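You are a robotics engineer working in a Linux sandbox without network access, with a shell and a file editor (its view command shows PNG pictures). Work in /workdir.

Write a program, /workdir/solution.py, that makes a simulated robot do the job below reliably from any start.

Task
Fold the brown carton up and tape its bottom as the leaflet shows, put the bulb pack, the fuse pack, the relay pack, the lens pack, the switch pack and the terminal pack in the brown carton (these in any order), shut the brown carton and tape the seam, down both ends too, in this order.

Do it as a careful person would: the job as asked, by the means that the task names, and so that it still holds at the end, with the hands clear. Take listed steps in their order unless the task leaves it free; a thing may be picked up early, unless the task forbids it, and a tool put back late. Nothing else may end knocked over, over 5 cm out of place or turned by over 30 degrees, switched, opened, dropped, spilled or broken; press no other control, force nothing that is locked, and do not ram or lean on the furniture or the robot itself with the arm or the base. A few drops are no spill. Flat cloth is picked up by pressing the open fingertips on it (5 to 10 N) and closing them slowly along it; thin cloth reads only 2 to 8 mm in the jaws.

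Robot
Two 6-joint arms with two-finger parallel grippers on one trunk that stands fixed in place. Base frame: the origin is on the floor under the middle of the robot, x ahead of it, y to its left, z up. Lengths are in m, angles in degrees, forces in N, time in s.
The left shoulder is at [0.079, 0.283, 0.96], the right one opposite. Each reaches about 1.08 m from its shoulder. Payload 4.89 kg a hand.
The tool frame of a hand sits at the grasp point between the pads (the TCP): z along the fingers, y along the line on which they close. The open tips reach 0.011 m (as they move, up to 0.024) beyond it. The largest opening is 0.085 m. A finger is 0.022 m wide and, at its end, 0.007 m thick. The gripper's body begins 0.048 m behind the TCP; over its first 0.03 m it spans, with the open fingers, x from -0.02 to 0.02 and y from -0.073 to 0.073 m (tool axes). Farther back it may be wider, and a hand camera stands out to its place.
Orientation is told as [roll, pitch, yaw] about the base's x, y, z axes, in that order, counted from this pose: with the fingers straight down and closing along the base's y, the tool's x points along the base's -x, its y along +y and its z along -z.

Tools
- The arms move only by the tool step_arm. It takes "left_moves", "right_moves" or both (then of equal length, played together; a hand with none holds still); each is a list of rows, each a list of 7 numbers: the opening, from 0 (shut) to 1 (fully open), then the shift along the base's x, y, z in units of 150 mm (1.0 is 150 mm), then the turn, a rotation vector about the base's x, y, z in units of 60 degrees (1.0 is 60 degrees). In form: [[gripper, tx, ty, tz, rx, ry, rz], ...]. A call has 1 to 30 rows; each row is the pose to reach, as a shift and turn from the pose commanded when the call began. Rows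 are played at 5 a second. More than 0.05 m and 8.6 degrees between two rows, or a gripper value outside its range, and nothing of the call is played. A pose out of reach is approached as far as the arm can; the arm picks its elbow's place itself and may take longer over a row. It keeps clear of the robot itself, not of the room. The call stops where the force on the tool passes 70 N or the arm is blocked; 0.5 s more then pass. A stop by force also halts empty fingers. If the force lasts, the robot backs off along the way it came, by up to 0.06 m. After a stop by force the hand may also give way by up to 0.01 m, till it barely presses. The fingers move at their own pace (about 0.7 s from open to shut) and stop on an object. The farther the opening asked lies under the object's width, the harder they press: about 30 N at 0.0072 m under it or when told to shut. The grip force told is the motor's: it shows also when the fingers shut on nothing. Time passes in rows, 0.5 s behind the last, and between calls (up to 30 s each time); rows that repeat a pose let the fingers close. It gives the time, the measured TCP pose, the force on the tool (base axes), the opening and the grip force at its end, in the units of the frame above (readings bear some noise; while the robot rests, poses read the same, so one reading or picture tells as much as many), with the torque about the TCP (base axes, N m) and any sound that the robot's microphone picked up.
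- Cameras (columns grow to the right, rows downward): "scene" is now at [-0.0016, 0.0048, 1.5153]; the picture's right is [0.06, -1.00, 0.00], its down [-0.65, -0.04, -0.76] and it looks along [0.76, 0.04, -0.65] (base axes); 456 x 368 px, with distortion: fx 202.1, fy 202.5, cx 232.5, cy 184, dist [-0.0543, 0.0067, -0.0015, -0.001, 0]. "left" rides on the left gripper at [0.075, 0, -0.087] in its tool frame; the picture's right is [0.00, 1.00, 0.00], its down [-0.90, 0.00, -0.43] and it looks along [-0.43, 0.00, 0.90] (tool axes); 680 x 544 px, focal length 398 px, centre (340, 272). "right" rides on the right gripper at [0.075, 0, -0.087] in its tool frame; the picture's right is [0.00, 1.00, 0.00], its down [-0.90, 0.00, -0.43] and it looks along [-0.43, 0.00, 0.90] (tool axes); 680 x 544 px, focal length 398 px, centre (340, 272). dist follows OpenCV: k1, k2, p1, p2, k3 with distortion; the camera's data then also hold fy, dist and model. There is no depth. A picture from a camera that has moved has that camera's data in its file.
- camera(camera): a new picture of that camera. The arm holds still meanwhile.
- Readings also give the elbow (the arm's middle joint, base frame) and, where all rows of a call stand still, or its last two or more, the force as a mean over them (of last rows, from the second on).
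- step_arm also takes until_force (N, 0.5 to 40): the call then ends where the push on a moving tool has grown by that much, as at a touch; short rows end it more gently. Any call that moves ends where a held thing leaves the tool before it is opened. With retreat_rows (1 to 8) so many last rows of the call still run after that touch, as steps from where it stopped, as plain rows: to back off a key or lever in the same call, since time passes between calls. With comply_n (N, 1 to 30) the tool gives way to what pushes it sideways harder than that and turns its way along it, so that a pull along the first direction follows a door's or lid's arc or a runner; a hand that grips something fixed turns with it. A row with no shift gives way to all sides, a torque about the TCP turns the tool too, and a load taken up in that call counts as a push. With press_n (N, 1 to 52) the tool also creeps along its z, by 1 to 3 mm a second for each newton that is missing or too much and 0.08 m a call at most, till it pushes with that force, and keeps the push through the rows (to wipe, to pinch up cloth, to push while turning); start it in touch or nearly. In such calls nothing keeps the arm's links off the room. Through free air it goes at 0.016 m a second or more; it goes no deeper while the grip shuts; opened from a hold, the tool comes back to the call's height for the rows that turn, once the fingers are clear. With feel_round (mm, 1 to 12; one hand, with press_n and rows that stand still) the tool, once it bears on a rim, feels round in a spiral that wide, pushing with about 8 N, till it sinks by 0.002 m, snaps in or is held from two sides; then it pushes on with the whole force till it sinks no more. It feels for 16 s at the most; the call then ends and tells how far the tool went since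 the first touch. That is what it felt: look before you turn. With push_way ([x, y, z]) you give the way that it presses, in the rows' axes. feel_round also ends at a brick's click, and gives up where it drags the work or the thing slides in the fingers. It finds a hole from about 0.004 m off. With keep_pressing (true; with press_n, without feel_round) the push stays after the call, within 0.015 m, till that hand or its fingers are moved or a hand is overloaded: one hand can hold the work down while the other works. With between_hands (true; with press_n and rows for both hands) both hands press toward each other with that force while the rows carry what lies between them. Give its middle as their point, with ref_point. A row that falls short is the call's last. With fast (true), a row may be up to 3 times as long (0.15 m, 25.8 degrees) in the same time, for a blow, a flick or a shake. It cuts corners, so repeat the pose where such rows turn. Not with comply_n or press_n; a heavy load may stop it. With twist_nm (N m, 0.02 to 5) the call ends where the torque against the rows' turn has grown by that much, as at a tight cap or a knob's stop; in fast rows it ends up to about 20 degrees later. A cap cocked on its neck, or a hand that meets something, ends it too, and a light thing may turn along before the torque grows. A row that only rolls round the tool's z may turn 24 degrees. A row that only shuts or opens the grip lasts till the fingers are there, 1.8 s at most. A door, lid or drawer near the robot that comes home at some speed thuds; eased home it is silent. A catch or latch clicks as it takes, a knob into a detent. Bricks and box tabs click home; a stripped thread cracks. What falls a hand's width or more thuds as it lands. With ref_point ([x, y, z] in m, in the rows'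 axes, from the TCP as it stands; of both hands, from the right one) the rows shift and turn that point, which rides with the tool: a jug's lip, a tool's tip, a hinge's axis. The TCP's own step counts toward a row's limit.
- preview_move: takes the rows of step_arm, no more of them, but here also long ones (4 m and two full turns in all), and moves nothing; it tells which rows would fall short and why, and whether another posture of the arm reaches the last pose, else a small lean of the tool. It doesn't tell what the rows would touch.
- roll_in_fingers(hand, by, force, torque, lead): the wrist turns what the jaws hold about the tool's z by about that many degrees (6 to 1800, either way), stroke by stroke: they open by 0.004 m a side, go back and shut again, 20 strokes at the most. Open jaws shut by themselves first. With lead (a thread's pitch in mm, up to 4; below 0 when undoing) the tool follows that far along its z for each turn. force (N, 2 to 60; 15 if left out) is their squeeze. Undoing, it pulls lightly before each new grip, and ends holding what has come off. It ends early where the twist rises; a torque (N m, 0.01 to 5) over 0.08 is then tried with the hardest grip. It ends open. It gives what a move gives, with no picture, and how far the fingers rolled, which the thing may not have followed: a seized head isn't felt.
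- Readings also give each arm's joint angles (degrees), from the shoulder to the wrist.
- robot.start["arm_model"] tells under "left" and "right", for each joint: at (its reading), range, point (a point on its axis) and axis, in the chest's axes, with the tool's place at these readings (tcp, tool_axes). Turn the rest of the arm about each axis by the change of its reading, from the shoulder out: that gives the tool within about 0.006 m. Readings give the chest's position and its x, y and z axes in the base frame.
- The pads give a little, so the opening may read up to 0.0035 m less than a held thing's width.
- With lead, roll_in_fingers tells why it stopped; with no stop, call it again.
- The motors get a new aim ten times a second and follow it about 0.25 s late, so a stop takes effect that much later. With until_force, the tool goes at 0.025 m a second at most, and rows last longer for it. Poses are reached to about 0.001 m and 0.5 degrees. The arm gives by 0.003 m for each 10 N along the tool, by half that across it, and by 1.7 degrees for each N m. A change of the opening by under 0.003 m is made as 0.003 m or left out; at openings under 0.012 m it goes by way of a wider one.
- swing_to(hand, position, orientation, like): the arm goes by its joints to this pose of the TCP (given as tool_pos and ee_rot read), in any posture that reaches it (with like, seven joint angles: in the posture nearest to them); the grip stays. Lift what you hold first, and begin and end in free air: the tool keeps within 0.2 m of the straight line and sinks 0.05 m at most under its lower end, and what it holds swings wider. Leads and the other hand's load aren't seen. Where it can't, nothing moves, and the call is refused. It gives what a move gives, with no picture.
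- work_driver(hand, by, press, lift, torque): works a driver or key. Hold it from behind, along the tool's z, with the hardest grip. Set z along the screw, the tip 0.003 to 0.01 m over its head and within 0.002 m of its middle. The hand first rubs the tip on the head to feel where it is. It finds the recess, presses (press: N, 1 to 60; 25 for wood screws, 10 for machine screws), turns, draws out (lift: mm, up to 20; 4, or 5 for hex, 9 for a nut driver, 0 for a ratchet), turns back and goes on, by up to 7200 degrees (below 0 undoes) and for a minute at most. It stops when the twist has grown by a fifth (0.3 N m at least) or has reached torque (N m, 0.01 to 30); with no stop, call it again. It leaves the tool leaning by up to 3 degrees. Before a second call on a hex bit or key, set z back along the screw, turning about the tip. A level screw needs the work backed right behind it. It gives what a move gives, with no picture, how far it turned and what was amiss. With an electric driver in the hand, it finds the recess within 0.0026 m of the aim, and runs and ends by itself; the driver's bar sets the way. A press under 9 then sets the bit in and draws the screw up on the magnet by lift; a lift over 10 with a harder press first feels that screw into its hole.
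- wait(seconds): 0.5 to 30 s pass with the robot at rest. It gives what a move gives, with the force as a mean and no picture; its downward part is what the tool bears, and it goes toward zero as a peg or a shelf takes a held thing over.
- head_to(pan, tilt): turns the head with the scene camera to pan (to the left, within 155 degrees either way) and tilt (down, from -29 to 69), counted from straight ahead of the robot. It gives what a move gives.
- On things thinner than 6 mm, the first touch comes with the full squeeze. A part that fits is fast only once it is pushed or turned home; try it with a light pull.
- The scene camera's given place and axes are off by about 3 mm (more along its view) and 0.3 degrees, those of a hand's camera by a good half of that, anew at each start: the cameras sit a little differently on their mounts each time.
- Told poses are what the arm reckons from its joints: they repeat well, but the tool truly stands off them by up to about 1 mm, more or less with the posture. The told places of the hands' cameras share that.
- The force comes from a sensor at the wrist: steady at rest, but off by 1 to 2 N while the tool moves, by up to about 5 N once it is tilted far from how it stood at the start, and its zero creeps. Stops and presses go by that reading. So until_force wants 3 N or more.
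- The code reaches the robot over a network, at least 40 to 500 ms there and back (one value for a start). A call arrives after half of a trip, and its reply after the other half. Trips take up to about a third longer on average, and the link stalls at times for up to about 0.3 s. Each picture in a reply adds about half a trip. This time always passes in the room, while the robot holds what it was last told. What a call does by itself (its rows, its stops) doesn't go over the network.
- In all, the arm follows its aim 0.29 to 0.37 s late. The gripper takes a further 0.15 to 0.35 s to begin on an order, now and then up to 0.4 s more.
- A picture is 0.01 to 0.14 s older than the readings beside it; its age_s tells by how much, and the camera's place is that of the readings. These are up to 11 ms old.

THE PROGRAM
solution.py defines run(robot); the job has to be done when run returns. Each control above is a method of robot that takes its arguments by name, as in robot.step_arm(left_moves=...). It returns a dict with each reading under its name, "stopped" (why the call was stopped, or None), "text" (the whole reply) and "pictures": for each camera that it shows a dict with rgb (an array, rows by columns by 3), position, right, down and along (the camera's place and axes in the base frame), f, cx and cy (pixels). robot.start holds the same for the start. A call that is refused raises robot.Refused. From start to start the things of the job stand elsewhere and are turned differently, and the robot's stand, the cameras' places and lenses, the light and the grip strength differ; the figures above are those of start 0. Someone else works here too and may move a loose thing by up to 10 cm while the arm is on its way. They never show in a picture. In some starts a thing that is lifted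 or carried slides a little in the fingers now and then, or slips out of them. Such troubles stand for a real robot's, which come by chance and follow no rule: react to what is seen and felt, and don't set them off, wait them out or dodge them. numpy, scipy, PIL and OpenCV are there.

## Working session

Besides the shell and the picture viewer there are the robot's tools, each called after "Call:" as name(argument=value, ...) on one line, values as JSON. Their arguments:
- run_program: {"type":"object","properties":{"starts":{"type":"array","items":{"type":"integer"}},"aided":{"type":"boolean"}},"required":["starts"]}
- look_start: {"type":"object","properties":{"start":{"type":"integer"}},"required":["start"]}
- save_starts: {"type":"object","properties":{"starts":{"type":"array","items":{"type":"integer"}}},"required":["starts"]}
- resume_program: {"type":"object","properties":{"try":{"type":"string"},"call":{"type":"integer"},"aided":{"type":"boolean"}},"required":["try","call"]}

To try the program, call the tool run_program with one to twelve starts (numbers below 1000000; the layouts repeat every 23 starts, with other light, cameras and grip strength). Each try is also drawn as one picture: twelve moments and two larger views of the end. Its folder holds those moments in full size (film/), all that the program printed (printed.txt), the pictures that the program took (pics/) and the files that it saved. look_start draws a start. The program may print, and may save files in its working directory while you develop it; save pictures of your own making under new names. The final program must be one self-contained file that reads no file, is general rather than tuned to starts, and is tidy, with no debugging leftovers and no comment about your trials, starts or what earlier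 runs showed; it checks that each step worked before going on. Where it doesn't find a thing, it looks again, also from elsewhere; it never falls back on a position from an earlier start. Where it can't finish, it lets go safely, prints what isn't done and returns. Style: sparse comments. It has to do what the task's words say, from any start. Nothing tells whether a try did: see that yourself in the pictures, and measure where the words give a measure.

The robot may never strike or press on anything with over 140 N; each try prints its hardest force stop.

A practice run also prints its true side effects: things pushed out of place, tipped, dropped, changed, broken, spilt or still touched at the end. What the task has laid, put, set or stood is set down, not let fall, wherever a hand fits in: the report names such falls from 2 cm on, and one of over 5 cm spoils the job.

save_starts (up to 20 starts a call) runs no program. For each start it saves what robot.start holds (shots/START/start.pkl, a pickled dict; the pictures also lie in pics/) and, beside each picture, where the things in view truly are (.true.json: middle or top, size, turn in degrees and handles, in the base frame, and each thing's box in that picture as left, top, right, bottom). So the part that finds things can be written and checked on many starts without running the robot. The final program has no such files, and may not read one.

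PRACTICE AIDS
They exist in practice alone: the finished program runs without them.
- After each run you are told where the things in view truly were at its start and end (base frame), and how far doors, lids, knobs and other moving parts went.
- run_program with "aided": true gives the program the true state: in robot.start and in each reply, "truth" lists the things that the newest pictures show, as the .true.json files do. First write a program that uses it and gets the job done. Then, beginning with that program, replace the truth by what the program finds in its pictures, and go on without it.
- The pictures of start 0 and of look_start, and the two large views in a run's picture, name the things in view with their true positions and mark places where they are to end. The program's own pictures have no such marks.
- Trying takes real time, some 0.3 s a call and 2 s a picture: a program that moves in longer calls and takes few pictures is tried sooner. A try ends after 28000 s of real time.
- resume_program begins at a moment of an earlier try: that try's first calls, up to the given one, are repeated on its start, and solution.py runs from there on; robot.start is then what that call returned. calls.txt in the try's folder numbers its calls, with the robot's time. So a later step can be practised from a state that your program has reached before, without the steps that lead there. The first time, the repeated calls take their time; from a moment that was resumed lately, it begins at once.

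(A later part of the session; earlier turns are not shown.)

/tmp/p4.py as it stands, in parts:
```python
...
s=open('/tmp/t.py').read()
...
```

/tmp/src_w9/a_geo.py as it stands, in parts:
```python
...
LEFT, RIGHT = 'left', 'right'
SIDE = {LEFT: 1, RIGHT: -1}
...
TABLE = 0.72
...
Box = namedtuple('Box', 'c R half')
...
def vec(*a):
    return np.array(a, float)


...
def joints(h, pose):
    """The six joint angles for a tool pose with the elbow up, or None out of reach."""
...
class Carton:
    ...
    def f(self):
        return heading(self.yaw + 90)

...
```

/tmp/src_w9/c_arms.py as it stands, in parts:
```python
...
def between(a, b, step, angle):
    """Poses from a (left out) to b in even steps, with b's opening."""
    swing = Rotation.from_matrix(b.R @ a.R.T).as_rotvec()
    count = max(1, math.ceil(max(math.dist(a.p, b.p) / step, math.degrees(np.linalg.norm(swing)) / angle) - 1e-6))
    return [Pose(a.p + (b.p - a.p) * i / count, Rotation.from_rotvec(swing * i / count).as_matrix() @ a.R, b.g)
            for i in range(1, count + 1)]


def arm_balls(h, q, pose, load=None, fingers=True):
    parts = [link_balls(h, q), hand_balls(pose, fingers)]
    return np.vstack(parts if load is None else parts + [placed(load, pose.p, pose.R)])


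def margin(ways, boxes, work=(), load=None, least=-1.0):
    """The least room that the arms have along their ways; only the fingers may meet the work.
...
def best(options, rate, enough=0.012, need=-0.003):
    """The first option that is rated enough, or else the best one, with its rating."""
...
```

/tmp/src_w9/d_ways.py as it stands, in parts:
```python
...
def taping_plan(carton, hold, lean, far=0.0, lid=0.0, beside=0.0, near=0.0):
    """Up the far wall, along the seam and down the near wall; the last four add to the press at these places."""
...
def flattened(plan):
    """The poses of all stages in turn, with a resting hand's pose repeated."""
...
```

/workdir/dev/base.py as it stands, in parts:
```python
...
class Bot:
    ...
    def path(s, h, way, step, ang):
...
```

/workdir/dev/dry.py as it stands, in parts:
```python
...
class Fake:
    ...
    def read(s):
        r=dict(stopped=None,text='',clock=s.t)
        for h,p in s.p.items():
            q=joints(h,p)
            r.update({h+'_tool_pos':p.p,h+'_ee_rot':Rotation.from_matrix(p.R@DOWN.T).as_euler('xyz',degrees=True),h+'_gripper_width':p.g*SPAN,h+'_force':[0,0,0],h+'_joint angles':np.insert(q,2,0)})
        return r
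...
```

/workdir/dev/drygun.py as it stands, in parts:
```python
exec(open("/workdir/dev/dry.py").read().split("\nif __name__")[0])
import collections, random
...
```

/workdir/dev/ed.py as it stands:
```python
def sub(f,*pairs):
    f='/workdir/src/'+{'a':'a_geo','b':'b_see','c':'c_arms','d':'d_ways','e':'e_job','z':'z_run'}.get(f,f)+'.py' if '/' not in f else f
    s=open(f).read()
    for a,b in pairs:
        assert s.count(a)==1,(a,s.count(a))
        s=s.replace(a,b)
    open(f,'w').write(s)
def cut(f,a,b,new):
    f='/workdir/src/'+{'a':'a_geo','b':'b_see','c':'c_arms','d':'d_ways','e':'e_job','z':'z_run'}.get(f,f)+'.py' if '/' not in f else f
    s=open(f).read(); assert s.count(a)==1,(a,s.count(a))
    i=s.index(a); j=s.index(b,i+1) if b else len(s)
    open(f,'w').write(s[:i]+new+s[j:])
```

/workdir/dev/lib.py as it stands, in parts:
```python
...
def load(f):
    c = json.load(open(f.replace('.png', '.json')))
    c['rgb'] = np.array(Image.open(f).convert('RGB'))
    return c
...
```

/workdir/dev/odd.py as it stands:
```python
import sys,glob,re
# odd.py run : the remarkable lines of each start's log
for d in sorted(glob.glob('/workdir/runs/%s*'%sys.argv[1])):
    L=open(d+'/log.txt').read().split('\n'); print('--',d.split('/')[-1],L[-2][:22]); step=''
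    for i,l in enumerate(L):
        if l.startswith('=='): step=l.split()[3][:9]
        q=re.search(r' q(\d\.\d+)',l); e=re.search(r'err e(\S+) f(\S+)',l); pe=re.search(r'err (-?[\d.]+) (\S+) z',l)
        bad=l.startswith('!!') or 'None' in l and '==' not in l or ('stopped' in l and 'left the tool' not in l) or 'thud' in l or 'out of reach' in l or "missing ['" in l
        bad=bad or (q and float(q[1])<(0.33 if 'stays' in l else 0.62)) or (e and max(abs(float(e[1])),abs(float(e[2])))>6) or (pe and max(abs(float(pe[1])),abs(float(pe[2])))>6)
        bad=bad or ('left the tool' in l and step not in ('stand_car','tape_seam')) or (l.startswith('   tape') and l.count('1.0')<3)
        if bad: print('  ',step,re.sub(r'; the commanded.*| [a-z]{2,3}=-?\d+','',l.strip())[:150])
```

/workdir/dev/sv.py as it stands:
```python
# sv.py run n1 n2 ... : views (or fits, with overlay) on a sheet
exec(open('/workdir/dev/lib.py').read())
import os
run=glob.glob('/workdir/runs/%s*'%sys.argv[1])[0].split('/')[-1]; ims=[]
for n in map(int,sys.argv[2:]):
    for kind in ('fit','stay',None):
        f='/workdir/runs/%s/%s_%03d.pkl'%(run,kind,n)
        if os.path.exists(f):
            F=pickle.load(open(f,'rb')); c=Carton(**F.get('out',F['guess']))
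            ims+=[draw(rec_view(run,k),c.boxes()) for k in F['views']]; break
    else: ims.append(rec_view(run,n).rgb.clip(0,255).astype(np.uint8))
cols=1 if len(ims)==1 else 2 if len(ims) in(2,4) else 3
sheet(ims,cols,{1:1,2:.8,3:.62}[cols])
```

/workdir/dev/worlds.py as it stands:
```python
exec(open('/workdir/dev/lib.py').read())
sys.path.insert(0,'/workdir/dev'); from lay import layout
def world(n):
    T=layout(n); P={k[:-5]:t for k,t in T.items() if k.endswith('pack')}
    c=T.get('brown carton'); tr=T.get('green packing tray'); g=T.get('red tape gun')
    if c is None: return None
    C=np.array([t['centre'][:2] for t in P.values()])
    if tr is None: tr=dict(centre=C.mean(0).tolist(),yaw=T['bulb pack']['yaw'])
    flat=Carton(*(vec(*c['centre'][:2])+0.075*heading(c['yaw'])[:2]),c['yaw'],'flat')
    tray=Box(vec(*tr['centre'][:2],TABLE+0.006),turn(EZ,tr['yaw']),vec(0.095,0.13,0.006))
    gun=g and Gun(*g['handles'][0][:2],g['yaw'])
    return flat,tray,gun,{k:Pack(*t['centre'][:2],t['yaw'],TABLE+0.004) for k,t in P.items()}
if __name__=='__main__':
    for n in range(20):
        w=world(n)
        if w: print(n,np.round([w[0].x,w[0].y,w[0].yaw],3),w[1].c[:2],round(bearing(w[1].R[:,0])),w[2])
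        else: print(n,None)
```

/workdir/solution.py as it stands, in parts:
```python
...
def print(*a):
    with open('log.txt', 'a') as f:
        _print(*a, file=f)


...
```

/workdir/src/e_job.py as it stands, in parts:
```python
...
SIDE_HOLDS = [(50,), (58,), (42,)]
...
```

```bash
cd /workdir && grep -n -A42 "fold_short_flaps upr" runs/054_start39/log.txt | head -48 | cut -c1-200; python3 dev/odd.py 054 | cut -c1-135 | awk '/^--/{n=0} n++<7'
```

```text
100:== #413 t1048 fold_short_flaps upr(0.7821 -0.2402 -50.6 c90 n0 f0 r-35 l-35) 03:36
101-   #419 stays q0.86
102-   #427 see upr(0.7811 -0.2390 -51.4 c90 n63 f57 r-35 l-35) q0.78  
103-== #427 t1085 fold_long_flaps upr(0.7811 -0.2390 -51.4 c90 n63 f57 r-35 l-35) 03:37
104-   #432 stays q0.59
105-   #438 stopped in row 9 (right hand): the force on the tool changed by as much as was asked; the commanded pose now lies on the row's line, as far along as the tool got
106-!! #438 Failed("stopped in row 9 (right hand): the force on the tool changed by as much as was asked; the commanded po ['seal:1763', 'fold_long_flaps:1558', 'do:864']
107-== #438 t1118 let_go upr(0.7811 -0.2390 -51.4 c90 n63 f57 r-35 l-35) 03:38
108-   #446 see upr(0.7638 -0.2108 -51.2 c102 n83 f54 r-30 l-28) q0.32  
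109-   #446 see upr(0.7654 -0.2090 -49.7 c101 n82 f61 r-27 l-23) q0.37  
110-   #446 see upr(0.7767 -0.1955 -41.1 c90 n81 f77 r-27 l-37) q0.63  
111-   #446 see upr(0.7415 -0.2340 -42.2 c90 n78 f57 r-25 l-31) q0.38  
112-   #446 see upr(0.7768 -0.1955 -41.1 c90 n84 f77 r-27 l-13) q0.60  
113-   #446 see upr(0.7417 -0.2341 -42.4 c90 n80 f77 r-27 l-30) q0.40  
114-   #446 see upr(0.7768 -0.1945 -41.6 c90 n80 f76 r-27 l-13) q0.58  
115-   #446 see upr(0.7767 -0.1957 -41.1 c90 n83 f78 r-27 l-35) q0.64  
116-== #446 t1140 restore_gun upr(0.7767 -0.1957 -41.1 c90 n83 f78 r-27 l-35) 03:38
117:== #446 t1140 fold_short_flaps upr(0.7767 -0.1957 -41.1 c90 n83 f78 r-27 l-35) 03:38
118-   #452 stays q0.53
119-   #460 see upr(0.7762 -0.1946 -40.7 c90 n82 f72 r-27 l-35) q0.57  
120-   #460 see upr(0.7765 -0.1952 -40.6 c90 n82 f73 r-27 l-35) q0.57  
121-   #460 see upr(0.7766 -0.1948 -40.8 c90 n82 f73 r-27 l-35) q0.57  
122-   #460 see upr(0.7773 -0.1949 -40.8 c90 n83 f86 r-27 l-35) q0.56  
123-== #460 t1187 fold_long_flaps upr(0.7765 -0.1952 -40.6 c90 n82 f73 r-27 l-35) 03:39
124-   #466 stays q0.54
125-!! #468 Failed('a flap is not in the fingers') ['seal:1763', 'fold_long_flaps:1554', 'pinch:1445', 'check_pinch:1449']
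126-== #468 t1208 let_go upr(0.7765 -0.1952 -40.6 c90 n82 f73 r-27 l-35) 03:39
127-   #476 see upr(0.7765 -0.1952 -40.6 c90 n82 f73 r-27 l-26) q0.58  
128-   #476 see upr(0.7765 -0.1952 -40.6 c90 n74 f73 r-27 l-26) q0.58  
129-   #476 see upr(0.7766 -0.1953 -40.6 c89 n80 f73 r-27 l-26) q0.57  
130-   #476 see upr(0.7764 -0.1949 -40.8 c90 n82 f73 r-26 l-26) q0.58  
131-   #476 see upr(0.7761 -0.1953 -40.7 c90 n81 f72 r-26 l-26) q0.58  
132-   #476 see upr(0.7770 -0.1948 -40.5 c90 n82 f72 r-27 l-25) q0.57  
133-   #476 see upr(0.7765 -0.1949 -40.6 c89 n82 f72 r-27 l-26) q0.58  
134-   #476 see upr(0.7766 -0.1950 -40.4 c89 n80 f72 r-27 l-26) q0.57  
135-== #476 t1230 restore_gun upr(0.7765 -0.1952 -40.6 c90 n82 f73 r-27 l-26) 03:40
136:== #476 t1230 fold_short_flaps upr(0.7765 -0.1952 -40.6 c90 n82 f73 r-27 l-26) 03:40
137-   #482 stays q0.57
138-   #490 see upr(0.7765 -0.1952 -40.6 c90 n81 f72 r-27 l-26) q0.59  
139-   #490 see upr(0.7762 -0.1953 -40.7 c90 n81 f72 r-27 l-26) q0.59  
140-   #490 see upr(0.7766 -0.1950 -40.9 c90 n82 f72 r-27 l-26) q0.59  
141-   #490 see upr(0.7763 -0.1956 -40.8 c90 n81 f72 r-27 l-26) q0.59  
142-== #490 t1276 fold_long_flaps upr(0.7765 -0.1952 -40.6 c90 n81 f72 r-27 l-26) 03:41
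143-   #495 stays q0.52
144-!! #497 Failed('a flap is not in the fingers') ['seal:1763', 'fold_long_flaps:1554', 'pinch:1445', 'check_pinch:1449']
145-== #497 t1295 let_go upr(0.7765 -0.1952 -40.6 c90 n81 f72 r-27 l-26) 03:41
146-   #505 see upr(0.7765 -0.1955 -40.7 c90 n81 f72 r-27 l-19) q0.59  
147-   #505 see upr(0.7766 -0.1956 -40.8 c90 n80 f72 r-26 l-21) q0.59  
-- 054_start23 == #150 t389 end inv(0
   tape_seam #144 right hand out of reach, approached as far as the arm can: row 16 (row 16: the arm would meet the other arm; short by
   tape_seam !! #144 Failed('a hand fell short') ['seal:1765', 'tape_seam:1750', 'do:864']
   let_go #145 right hand out of reach, approached as far as the arm can: row 1 (row 1: the arm would meet the other arm; short by 0.01
   put_gun_d #146 right hand out of reach, approached as far as the arm can: row 1 (row 1: the arm would meet the other arm; short by 0
   put_gun_d !! #146 Failed('a hand fell short') ['let_go:2035', 'put_gun_down:1627', 'travel:1357', 'move:867', 'do:864']
   let_go #147 right hand out of reach, approached as far as the arm can: row 1 (row 1: the arm would meet the other arm; short by 0.01
-- 054_start25 == #531 t1567 end upr(
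   tip_carto #204 see inv(0.7355 -0.2176 -29.6 c90 n90 f90 r90 l90) q0.26
   tip_carto #232 see sid(0.7971 -0.2316 -88.3 c90 n0 f0 r0 l0) q0.42
   tip_carto #232 see sid(0.8173 -0.2318 -88.7 c90 n0 f0 r0 l0) q0.60
   move_pack #338 stopped in row 4 (right hand): the force on the tool changed by as much as was asked
   move_pack #345 bulb None
   move_pack missing ['bulb']
-- 054_start27 == #511 t1275 end upr(
   tip_carto #186 see inv(0.7560 -0.1210 -46.6 c90 n90 f90 r90 l90) q0.32
   tip_carto #217 see sid(0.7959 -0.1395 -87.3 c90 n0 f0 r0 l0) q0.54
   move_pack #308 stopped in row 3 (left hand): the held thing left the tool
   move_pack #357 switch None
   move_pack missing ['switch']
-- 054_start29 == #572 t1612 end upr(
   tip_carto #202 see inv(0.7620 -0.2571 -57.2 c90 n90 f90 r90 l90) q0.31
   tip_carto #230 see sid(0.8025 -0.2793 -89.6 c90 n0 f0 r0 l0) q0.42
-- 054_start30 == #517 t1276 end upr(
   tip_carto #195 see inv(0.7530 -0.1202 -51.4 c90 n90 f90 r90 l90) q0.30
   tip_carto #218 stopped in row 3 (left hand): the held thing left the tool
   tip_carto #226 see sid(0.7951 -0.1383 -87.0 c90 n0 f0 r0 l0) q0.54
   move_pack #265 stopped in row 3 (right hand): the held thing left the tool
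   move_pack !! #378 Failed('there is no room for the arms') ['pack_up:2026', 'move_pack:1998', 'lower_pack:1982', 'arrive:1369', 'trav
   let_go #379 stopped in row 6 (right hand): the force on the tool changed by as much as was asked
-- 054_start32 == #539 t1357 end upr(
   tip_carto #195 see inv(0.7544 -0.1244 -41.7 c90 n90 f90 r90 l90) q0.30
   tip_carto #225 see sid(0.7997 -0.1398 -89.3 c90 n0 f0 r0 l0) q0.53
   move_pack #345 terminal None
   move_pack missing ['terminal']
   move_pack #395 stopped in row 3 (left hand): the held thing left the tool
   fold_long #457 stopped in row 11 (right hand): the held thing left the tool
-- 054_start34 == #473 t1123 end upr(
   fold_long #75 stopped in row 2 (left hand): the held thing left the tool
   tip_carto #180 see inv(0.6574 -0.1636 -36.4 c90 n90 f90 r90 l90) q0.25
   tip_carto #210 see sid(0.7013 -0.1899 -87.7 c90 n0 f0 r0 l0) q0.52
   move_pack clasp 0.0377 0.0 None
   move_pack #339 bulb None
   move_pack missing ['bulb']
-- 054_start36 == #456 t1120 end upr(
   tip_carto #174 see inv(0.7138 -0.1249 -39.8 c90 n90 f90 r90 l90) q0.26
   tip_carto #203 see sid(0.7535 -0.1389 -86.7 c90 n0 f0 r0 l0) q0.52
   move_pack #242 stopped in row 3 (right hand): the held thing left the tool
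   move_pack #300 stopped in row 3 (left hand): the held thing left the tool
-- 054_start37 == #527 t1330 end upr(
   tip_carto #196 see inv(0.7602 -0.1202 -40.8 c90 n90 f90 r90 l90) q0.30
   tip_carto #225 see sid(0.7987 -0.1384 -86.2 c90 n0 f0 r0 l0) q0.54
   tip_carto #225 see sid(0.7982 -0.1385 -86.4 c90 n0 f0 r0 l0) q0.54
   tip_carto #225 see sid(0.7989 -0.1385 -86.1 c90 n0 f0 r0 l0) q0.53
   tip_carto #225 see sid(0.7983 -0.1382 -86.4 c90 n0 f0 r0 l0) q0.55
   open_wide #251 see upr(0.7830 -0.1448 -49.3 c90 n0 f0 r-34 l-34) q0.57
-- 054_start39 == #526 t1382 end upr(
   tip_carto #186 see inv(0.7475 -0.1800 -38.1 c90 n90 f90 r90 l90) q0.26
   tip_carto #215 see sid(0.7973 -0.1990 -89.0 c90 n0 f0 r0 l0) q0.50
   move_pack #321 right hand out of reach, approached as far as the arm can: row 2 (row 2: joint 3 at its end (1 is at the shoulder); s
   move_pack #378 stopped in row 4 (left hand): the force on the tool changed by as much as was asked
   fold_long #438 stopped in row 9 (right hand): the force on the tool changed by as much as was asked
   fold_long !! #438 Failed("stopped in row 9 (right hand): the force on the tool changed by as much as was asked
-- 054_start40 == #560 t1555 end upr(
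   tip_carto #196 see inv(0.7575 -0.1800 -54.9 c90 n90 f90 r90 l90) q0.34
   tip_carto #225 see sid(0.7979 -0.2112 -87.6 c90 n0 f0 r0 l0) q0.47
   move_pack #303 stopped in row 3 (right hand): the held thing left the tool
   move_pack #321 stopped in row 3 (left hand): the held thing left the tool
   move_pack #361 stopped in row 3 (left hand): the held thing left the tool
   fold_long #475 stopped in row 10 (right hand): the held thing left the tool
-- 054_start42 == #496 t1253 end upr(
   tip_carto #180 see inv(0.7095 -0.1424 -37.8 c90 n90 f90 r90 l90) q0.26
   tip_carto #209 see sid(0.7456 -0.1697 -86.7 c90 n0 f0 r0 l0) q0.52
   move_pack #285 stopped in row 3 (right hand): the held thing left the tool
   move_pack #323 stopped in row 5 (right hand): the held thing left the tool
   move_pack !! #323 Slipped('a thing has slipped out of the right hand') ['pack_up:2026', 'move_pack:1998', 'lower_pack:1982', 'arrive
   pack_up missing ['switch', 'terminal']
```

```bash
cd /workdir && sed -n 1552,1560p solution.py; grep -n "^43[0-9]\b\|^ *43[0-9] " runs/054_start39/calls.txt | cut -c1-200; ls runs/054_start39/ | grep view_4[234]; python3 dev/sv.py 054_start39 426 427 431 432 445 446
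```

```text
        plan = self.prepare(long_flaps_plan, [()])
        self.do(plan['reach'], step=0.02)
        self.pinch(LEFT)
        self.do(plan['press'], step=0.02, guard=25)
        self.do(plan['lay'], guard=25)
        self.do(plan['cross'])
        self.do(plan['shut right'], step=0.02, guard=25)
        self.do(plan['ease'])
        self.grip(left=0.25)
430:430 1098.1 s wait
431:431 1098.2 s camera
432:432 1098.2 s camera
433:433 1099.8 s step_arm
434:434 1101.7 s step_arm
435:435 1106.8 s step_arm
436:436 1111.5 s step_arm
437:437 1114.0 s step_arm
438:438 1117.6 s step_arm
439:439 1120.2 s step_arm
view_426.pkl
view_427.pkl
view_431.pkl
view_432.pkl
view_445.pkl
view_446.pkl
```

View /tmp/m.png

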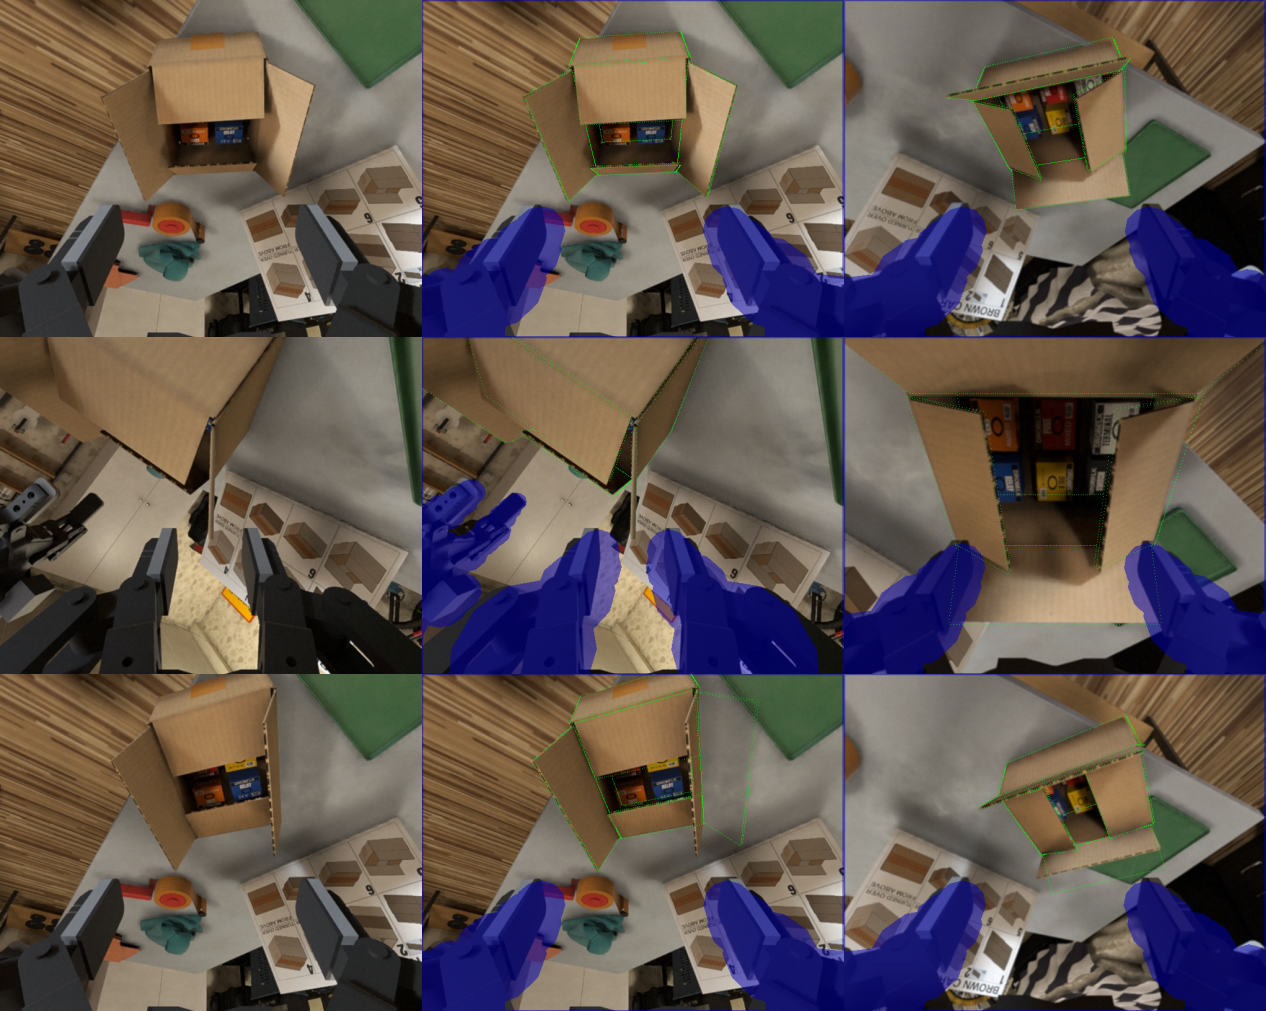

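```bash
cd /workdir && cat > /tmp/peek.py <<'EOF'
import numpy as np
from PIL import Image
def run(robot):
    print({k:v for k,v in robot.start.items() if 'force' in k or 'tool_pos' in k or 'width' in k})
    ims=[]
    for c in ('left','right','scene'):
        r=robot.camera(camera=c); ims.append(np.array(Image.fromarray(r['pictures'][c]['rgb']).resize((680,544))))
        for t in r.get('truth') or []:
            if 'top flap' in t['name'] or t['name']=='brown carton': print(c,t['name'],t.get('now'),t.get('yaw'),np.round(t['centre'],4))
    Image.fromarray(np.hstack(ims)).save('m.png')
EOF
cp /tmp/peek.py solution.py; cp /tmp/peek.py dev/peek.py
```

```text
(no output)
```

Call:
resume_program(try="054_start39", call=437, aided=true)

```text
start 39: the program ran to its end; ended at 1114 s after 3 calls; force stops 0; side effects: post carton back top is still touched; post carton front top is still touched; picture: runs/055_start39/film.png
truly, at the start (base frame, m): bulb pack middle [0.954, -0.008, 0.742], turned 87.0 degrees; brown carton inside top [0.826, -0.223, 0.798], turned -97.0 degrees; fuse pack middle [0.961, 0.078, 0.742], turned 82.0 degrees; relay pack middle [0.874, -0.002, 0.742], turned 86.0 degrees; lens pack middle [0.881, 0.084, 0.742], turned 89.0 degrees; switch pack middle [0.794, 0.005, 0.742], turned 83.0 degrees; terminal pack middle [0.801, 0.09, 0.742], turned 85.0 degrees; brown carton back bottom flap middle [0.763, -0.366, 0.731], turned to 0.0 degrees (shut 90.0, open 0.0); brown carton front bottom flap middle [0.782, -0.218, 0.722], turned to 0.0 degrees (shut 90.0, open 0.0); brown carton left bottom flap middle [0.79, -0.188, 0.728], turned to 0.0 degrees (shut 90.0, open 0.0); brown carton back wall middle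 [0.849, -0.377, 0.731], turned to 178.0 degrees (shut 90.0, open 0.0); brown carton left wall middle [0.872, -0.199, 0.728], turned to 2.0 degrees (shut 90.0, open 0.0); brown carton back top flap middle [0.934, -0.388, 0.731], turned to 0.0 degrees (shut 90.0, open 0.0); brown carton left top flap middle [0.954, -0.209, 0.728], turned to 0.0 degrees (shut 90.0, open 0.0); green packing tray middle [0.877, 0.041, 0.726], turned 85.0 degrees; brown carton front top flap middle [0.954, -0.24, 0.722], turned to 0.0 degrees (shut 90.0, open 0.0)
truly, at the end (base frame, m): brown carton middle [0.846, -0.181, 0.773], turned -49.0 degrees; bulb pack middle [0.811, -0.212, 0.743], turned 41.0 degrees; relay pack middle [0.851, -0.258, 0.747], turned 42.0 degrees; lens pack middle [0.801, -0.302, 0.746], turned -140.0 degrees; switch pack middle [0.768, -0.168, 0.747], turned -139.0 degrees; brown carton left top flap middle [0.744, -0.181, 0.817], turned to 88.4 degrees (shut 90.0, open 0.0); brown carton back top flap middle [0.706, -0.306, 0.838], turned to -57.9 degrees (shut 90.0, open 0.0); brown carton left wall middle [0.719, -0.152, 0.771], turned to 88.8 degrees (shut 90.0, open 0.0); brown carton front top flap middle [0.82, -0.203, 0.84], turned to 59.2 degrees (shut 90.0, open 0.0); brown carton back wall middle [0.732, -0.284, 0.77], turned to 91.3 degrees (shut 90.0, open 0.0); brown carton right top flap middle [0.833, -0.285, 0.817], turned to 87.0 degrees (shut 90.0, open 0.0); brown carton back bottom flap middle [0.761, -0.258, 0.722], turned to 90.0 degrees (shut 90.0, open 0.0); brown carton right wall middle [0.859, -0.313, 0.771], turned to 88.8 degrees (shut 90.0, open 0.0); green packing tray middle [0.877, 0.041, 0.726], turned 85.0 degrees; red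 tape gun middle [0.881, -0.638, 0.749], turned 18.0 degrees
truly, parts that move: brown carton back bottom flap turns from 90 (shut) to 0 (open) degrees: 0 at the start, -19.7 to 90.3 on the way, 90 at the end; brown carton front bottom flap turns from 90 (shut) to 0 (open) degrees: 0 at the start, -0.2 to 90.3 on the way, 90 at the end; brown carton left bottom flap turns from 90 (shut) to 0 (open) degrees: 0 at the start, -0.1 to 90 on the way, 89.7 at the end; brown carton back wall turns from 90 (shut) to 0 (open) degrees: 178 at the start, 45 to 178 on the way, 91.3 at the end; brown carton left wall turns from 90 (shut) to 0 (open) degrees: 2 at the start, 2 to 135 on the way, 88.8 at the end; brown carton back top flap turns from 90 (shut) to 0 (open) degrees: 0 at the start, -57.9 to 3.6 on the way, -57.9 at the end; brown carton left top flap turns from 90 (shut) to 0 (open) degrees: 0 at the start, -0.2 to 92.1 on the way, 88.4 at the end; brown carton front top flap turns from 90 (shut) to 0 (open) degrees: 0 at the start, -34.9 to 59.2 on the way, 59.2 at the end
{'left_tool_pos': [0.7416, -0.1388, 0.85], 'left_force': [8.3, 15.3, -2.4], 'left_gripper_width': 0.0036, 'left_gripper_force': 33.8, 'right_tool_pos': [0.6981, -0.3742, 0.8754], 'right_force': [-10.5, -15.4, 15.1], 'right_gripper_width': 0.0, 'right_gripper_force': 28.2}
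left brown carton None -49.0 [ 0.846 -0.181  0.773]
left brown carton left top flap 88.4 None [ 0.744 -0.181  0.817]
left brown carton back top flap -57.7 None [ 0.706 -0.306  0.838]
left brown carton front top flap 59.2 None [ 0.82  -0.203  0.84 ]
left brown carton right top flap 87.0 None [ 0.833 -0.286  0.817]
right brown carton None -49.0 [ 0.846 -0.181  0.773]
right brown carton left top flap 88.4 None [ 0.744 -0.181  0.817]
right brown carton back top flap -57.9 None [ 0.706 -0.306  0.838]
right brown carton front top flap 59.2 None [ 0.82  -0.203  0.84 ]
right brown carton right top flap 87.0 None [ 0.833 -0.285  0.817]
scene brown carton None -49.0 [ 0.846 -0.181  0.773]
scene brown carton left top flap 88.4 None [ 0.744 -0.181  0.817]
scene brown carton back top flap -57.9 None [ 0.706 -0.306  0.838]
scene brown carton front top flap 59.2 None [ 0.82  -0.203  0.84 ]
scene brown carton right top flap 87.0 None [ 0.833 -0.285  0.817]
```

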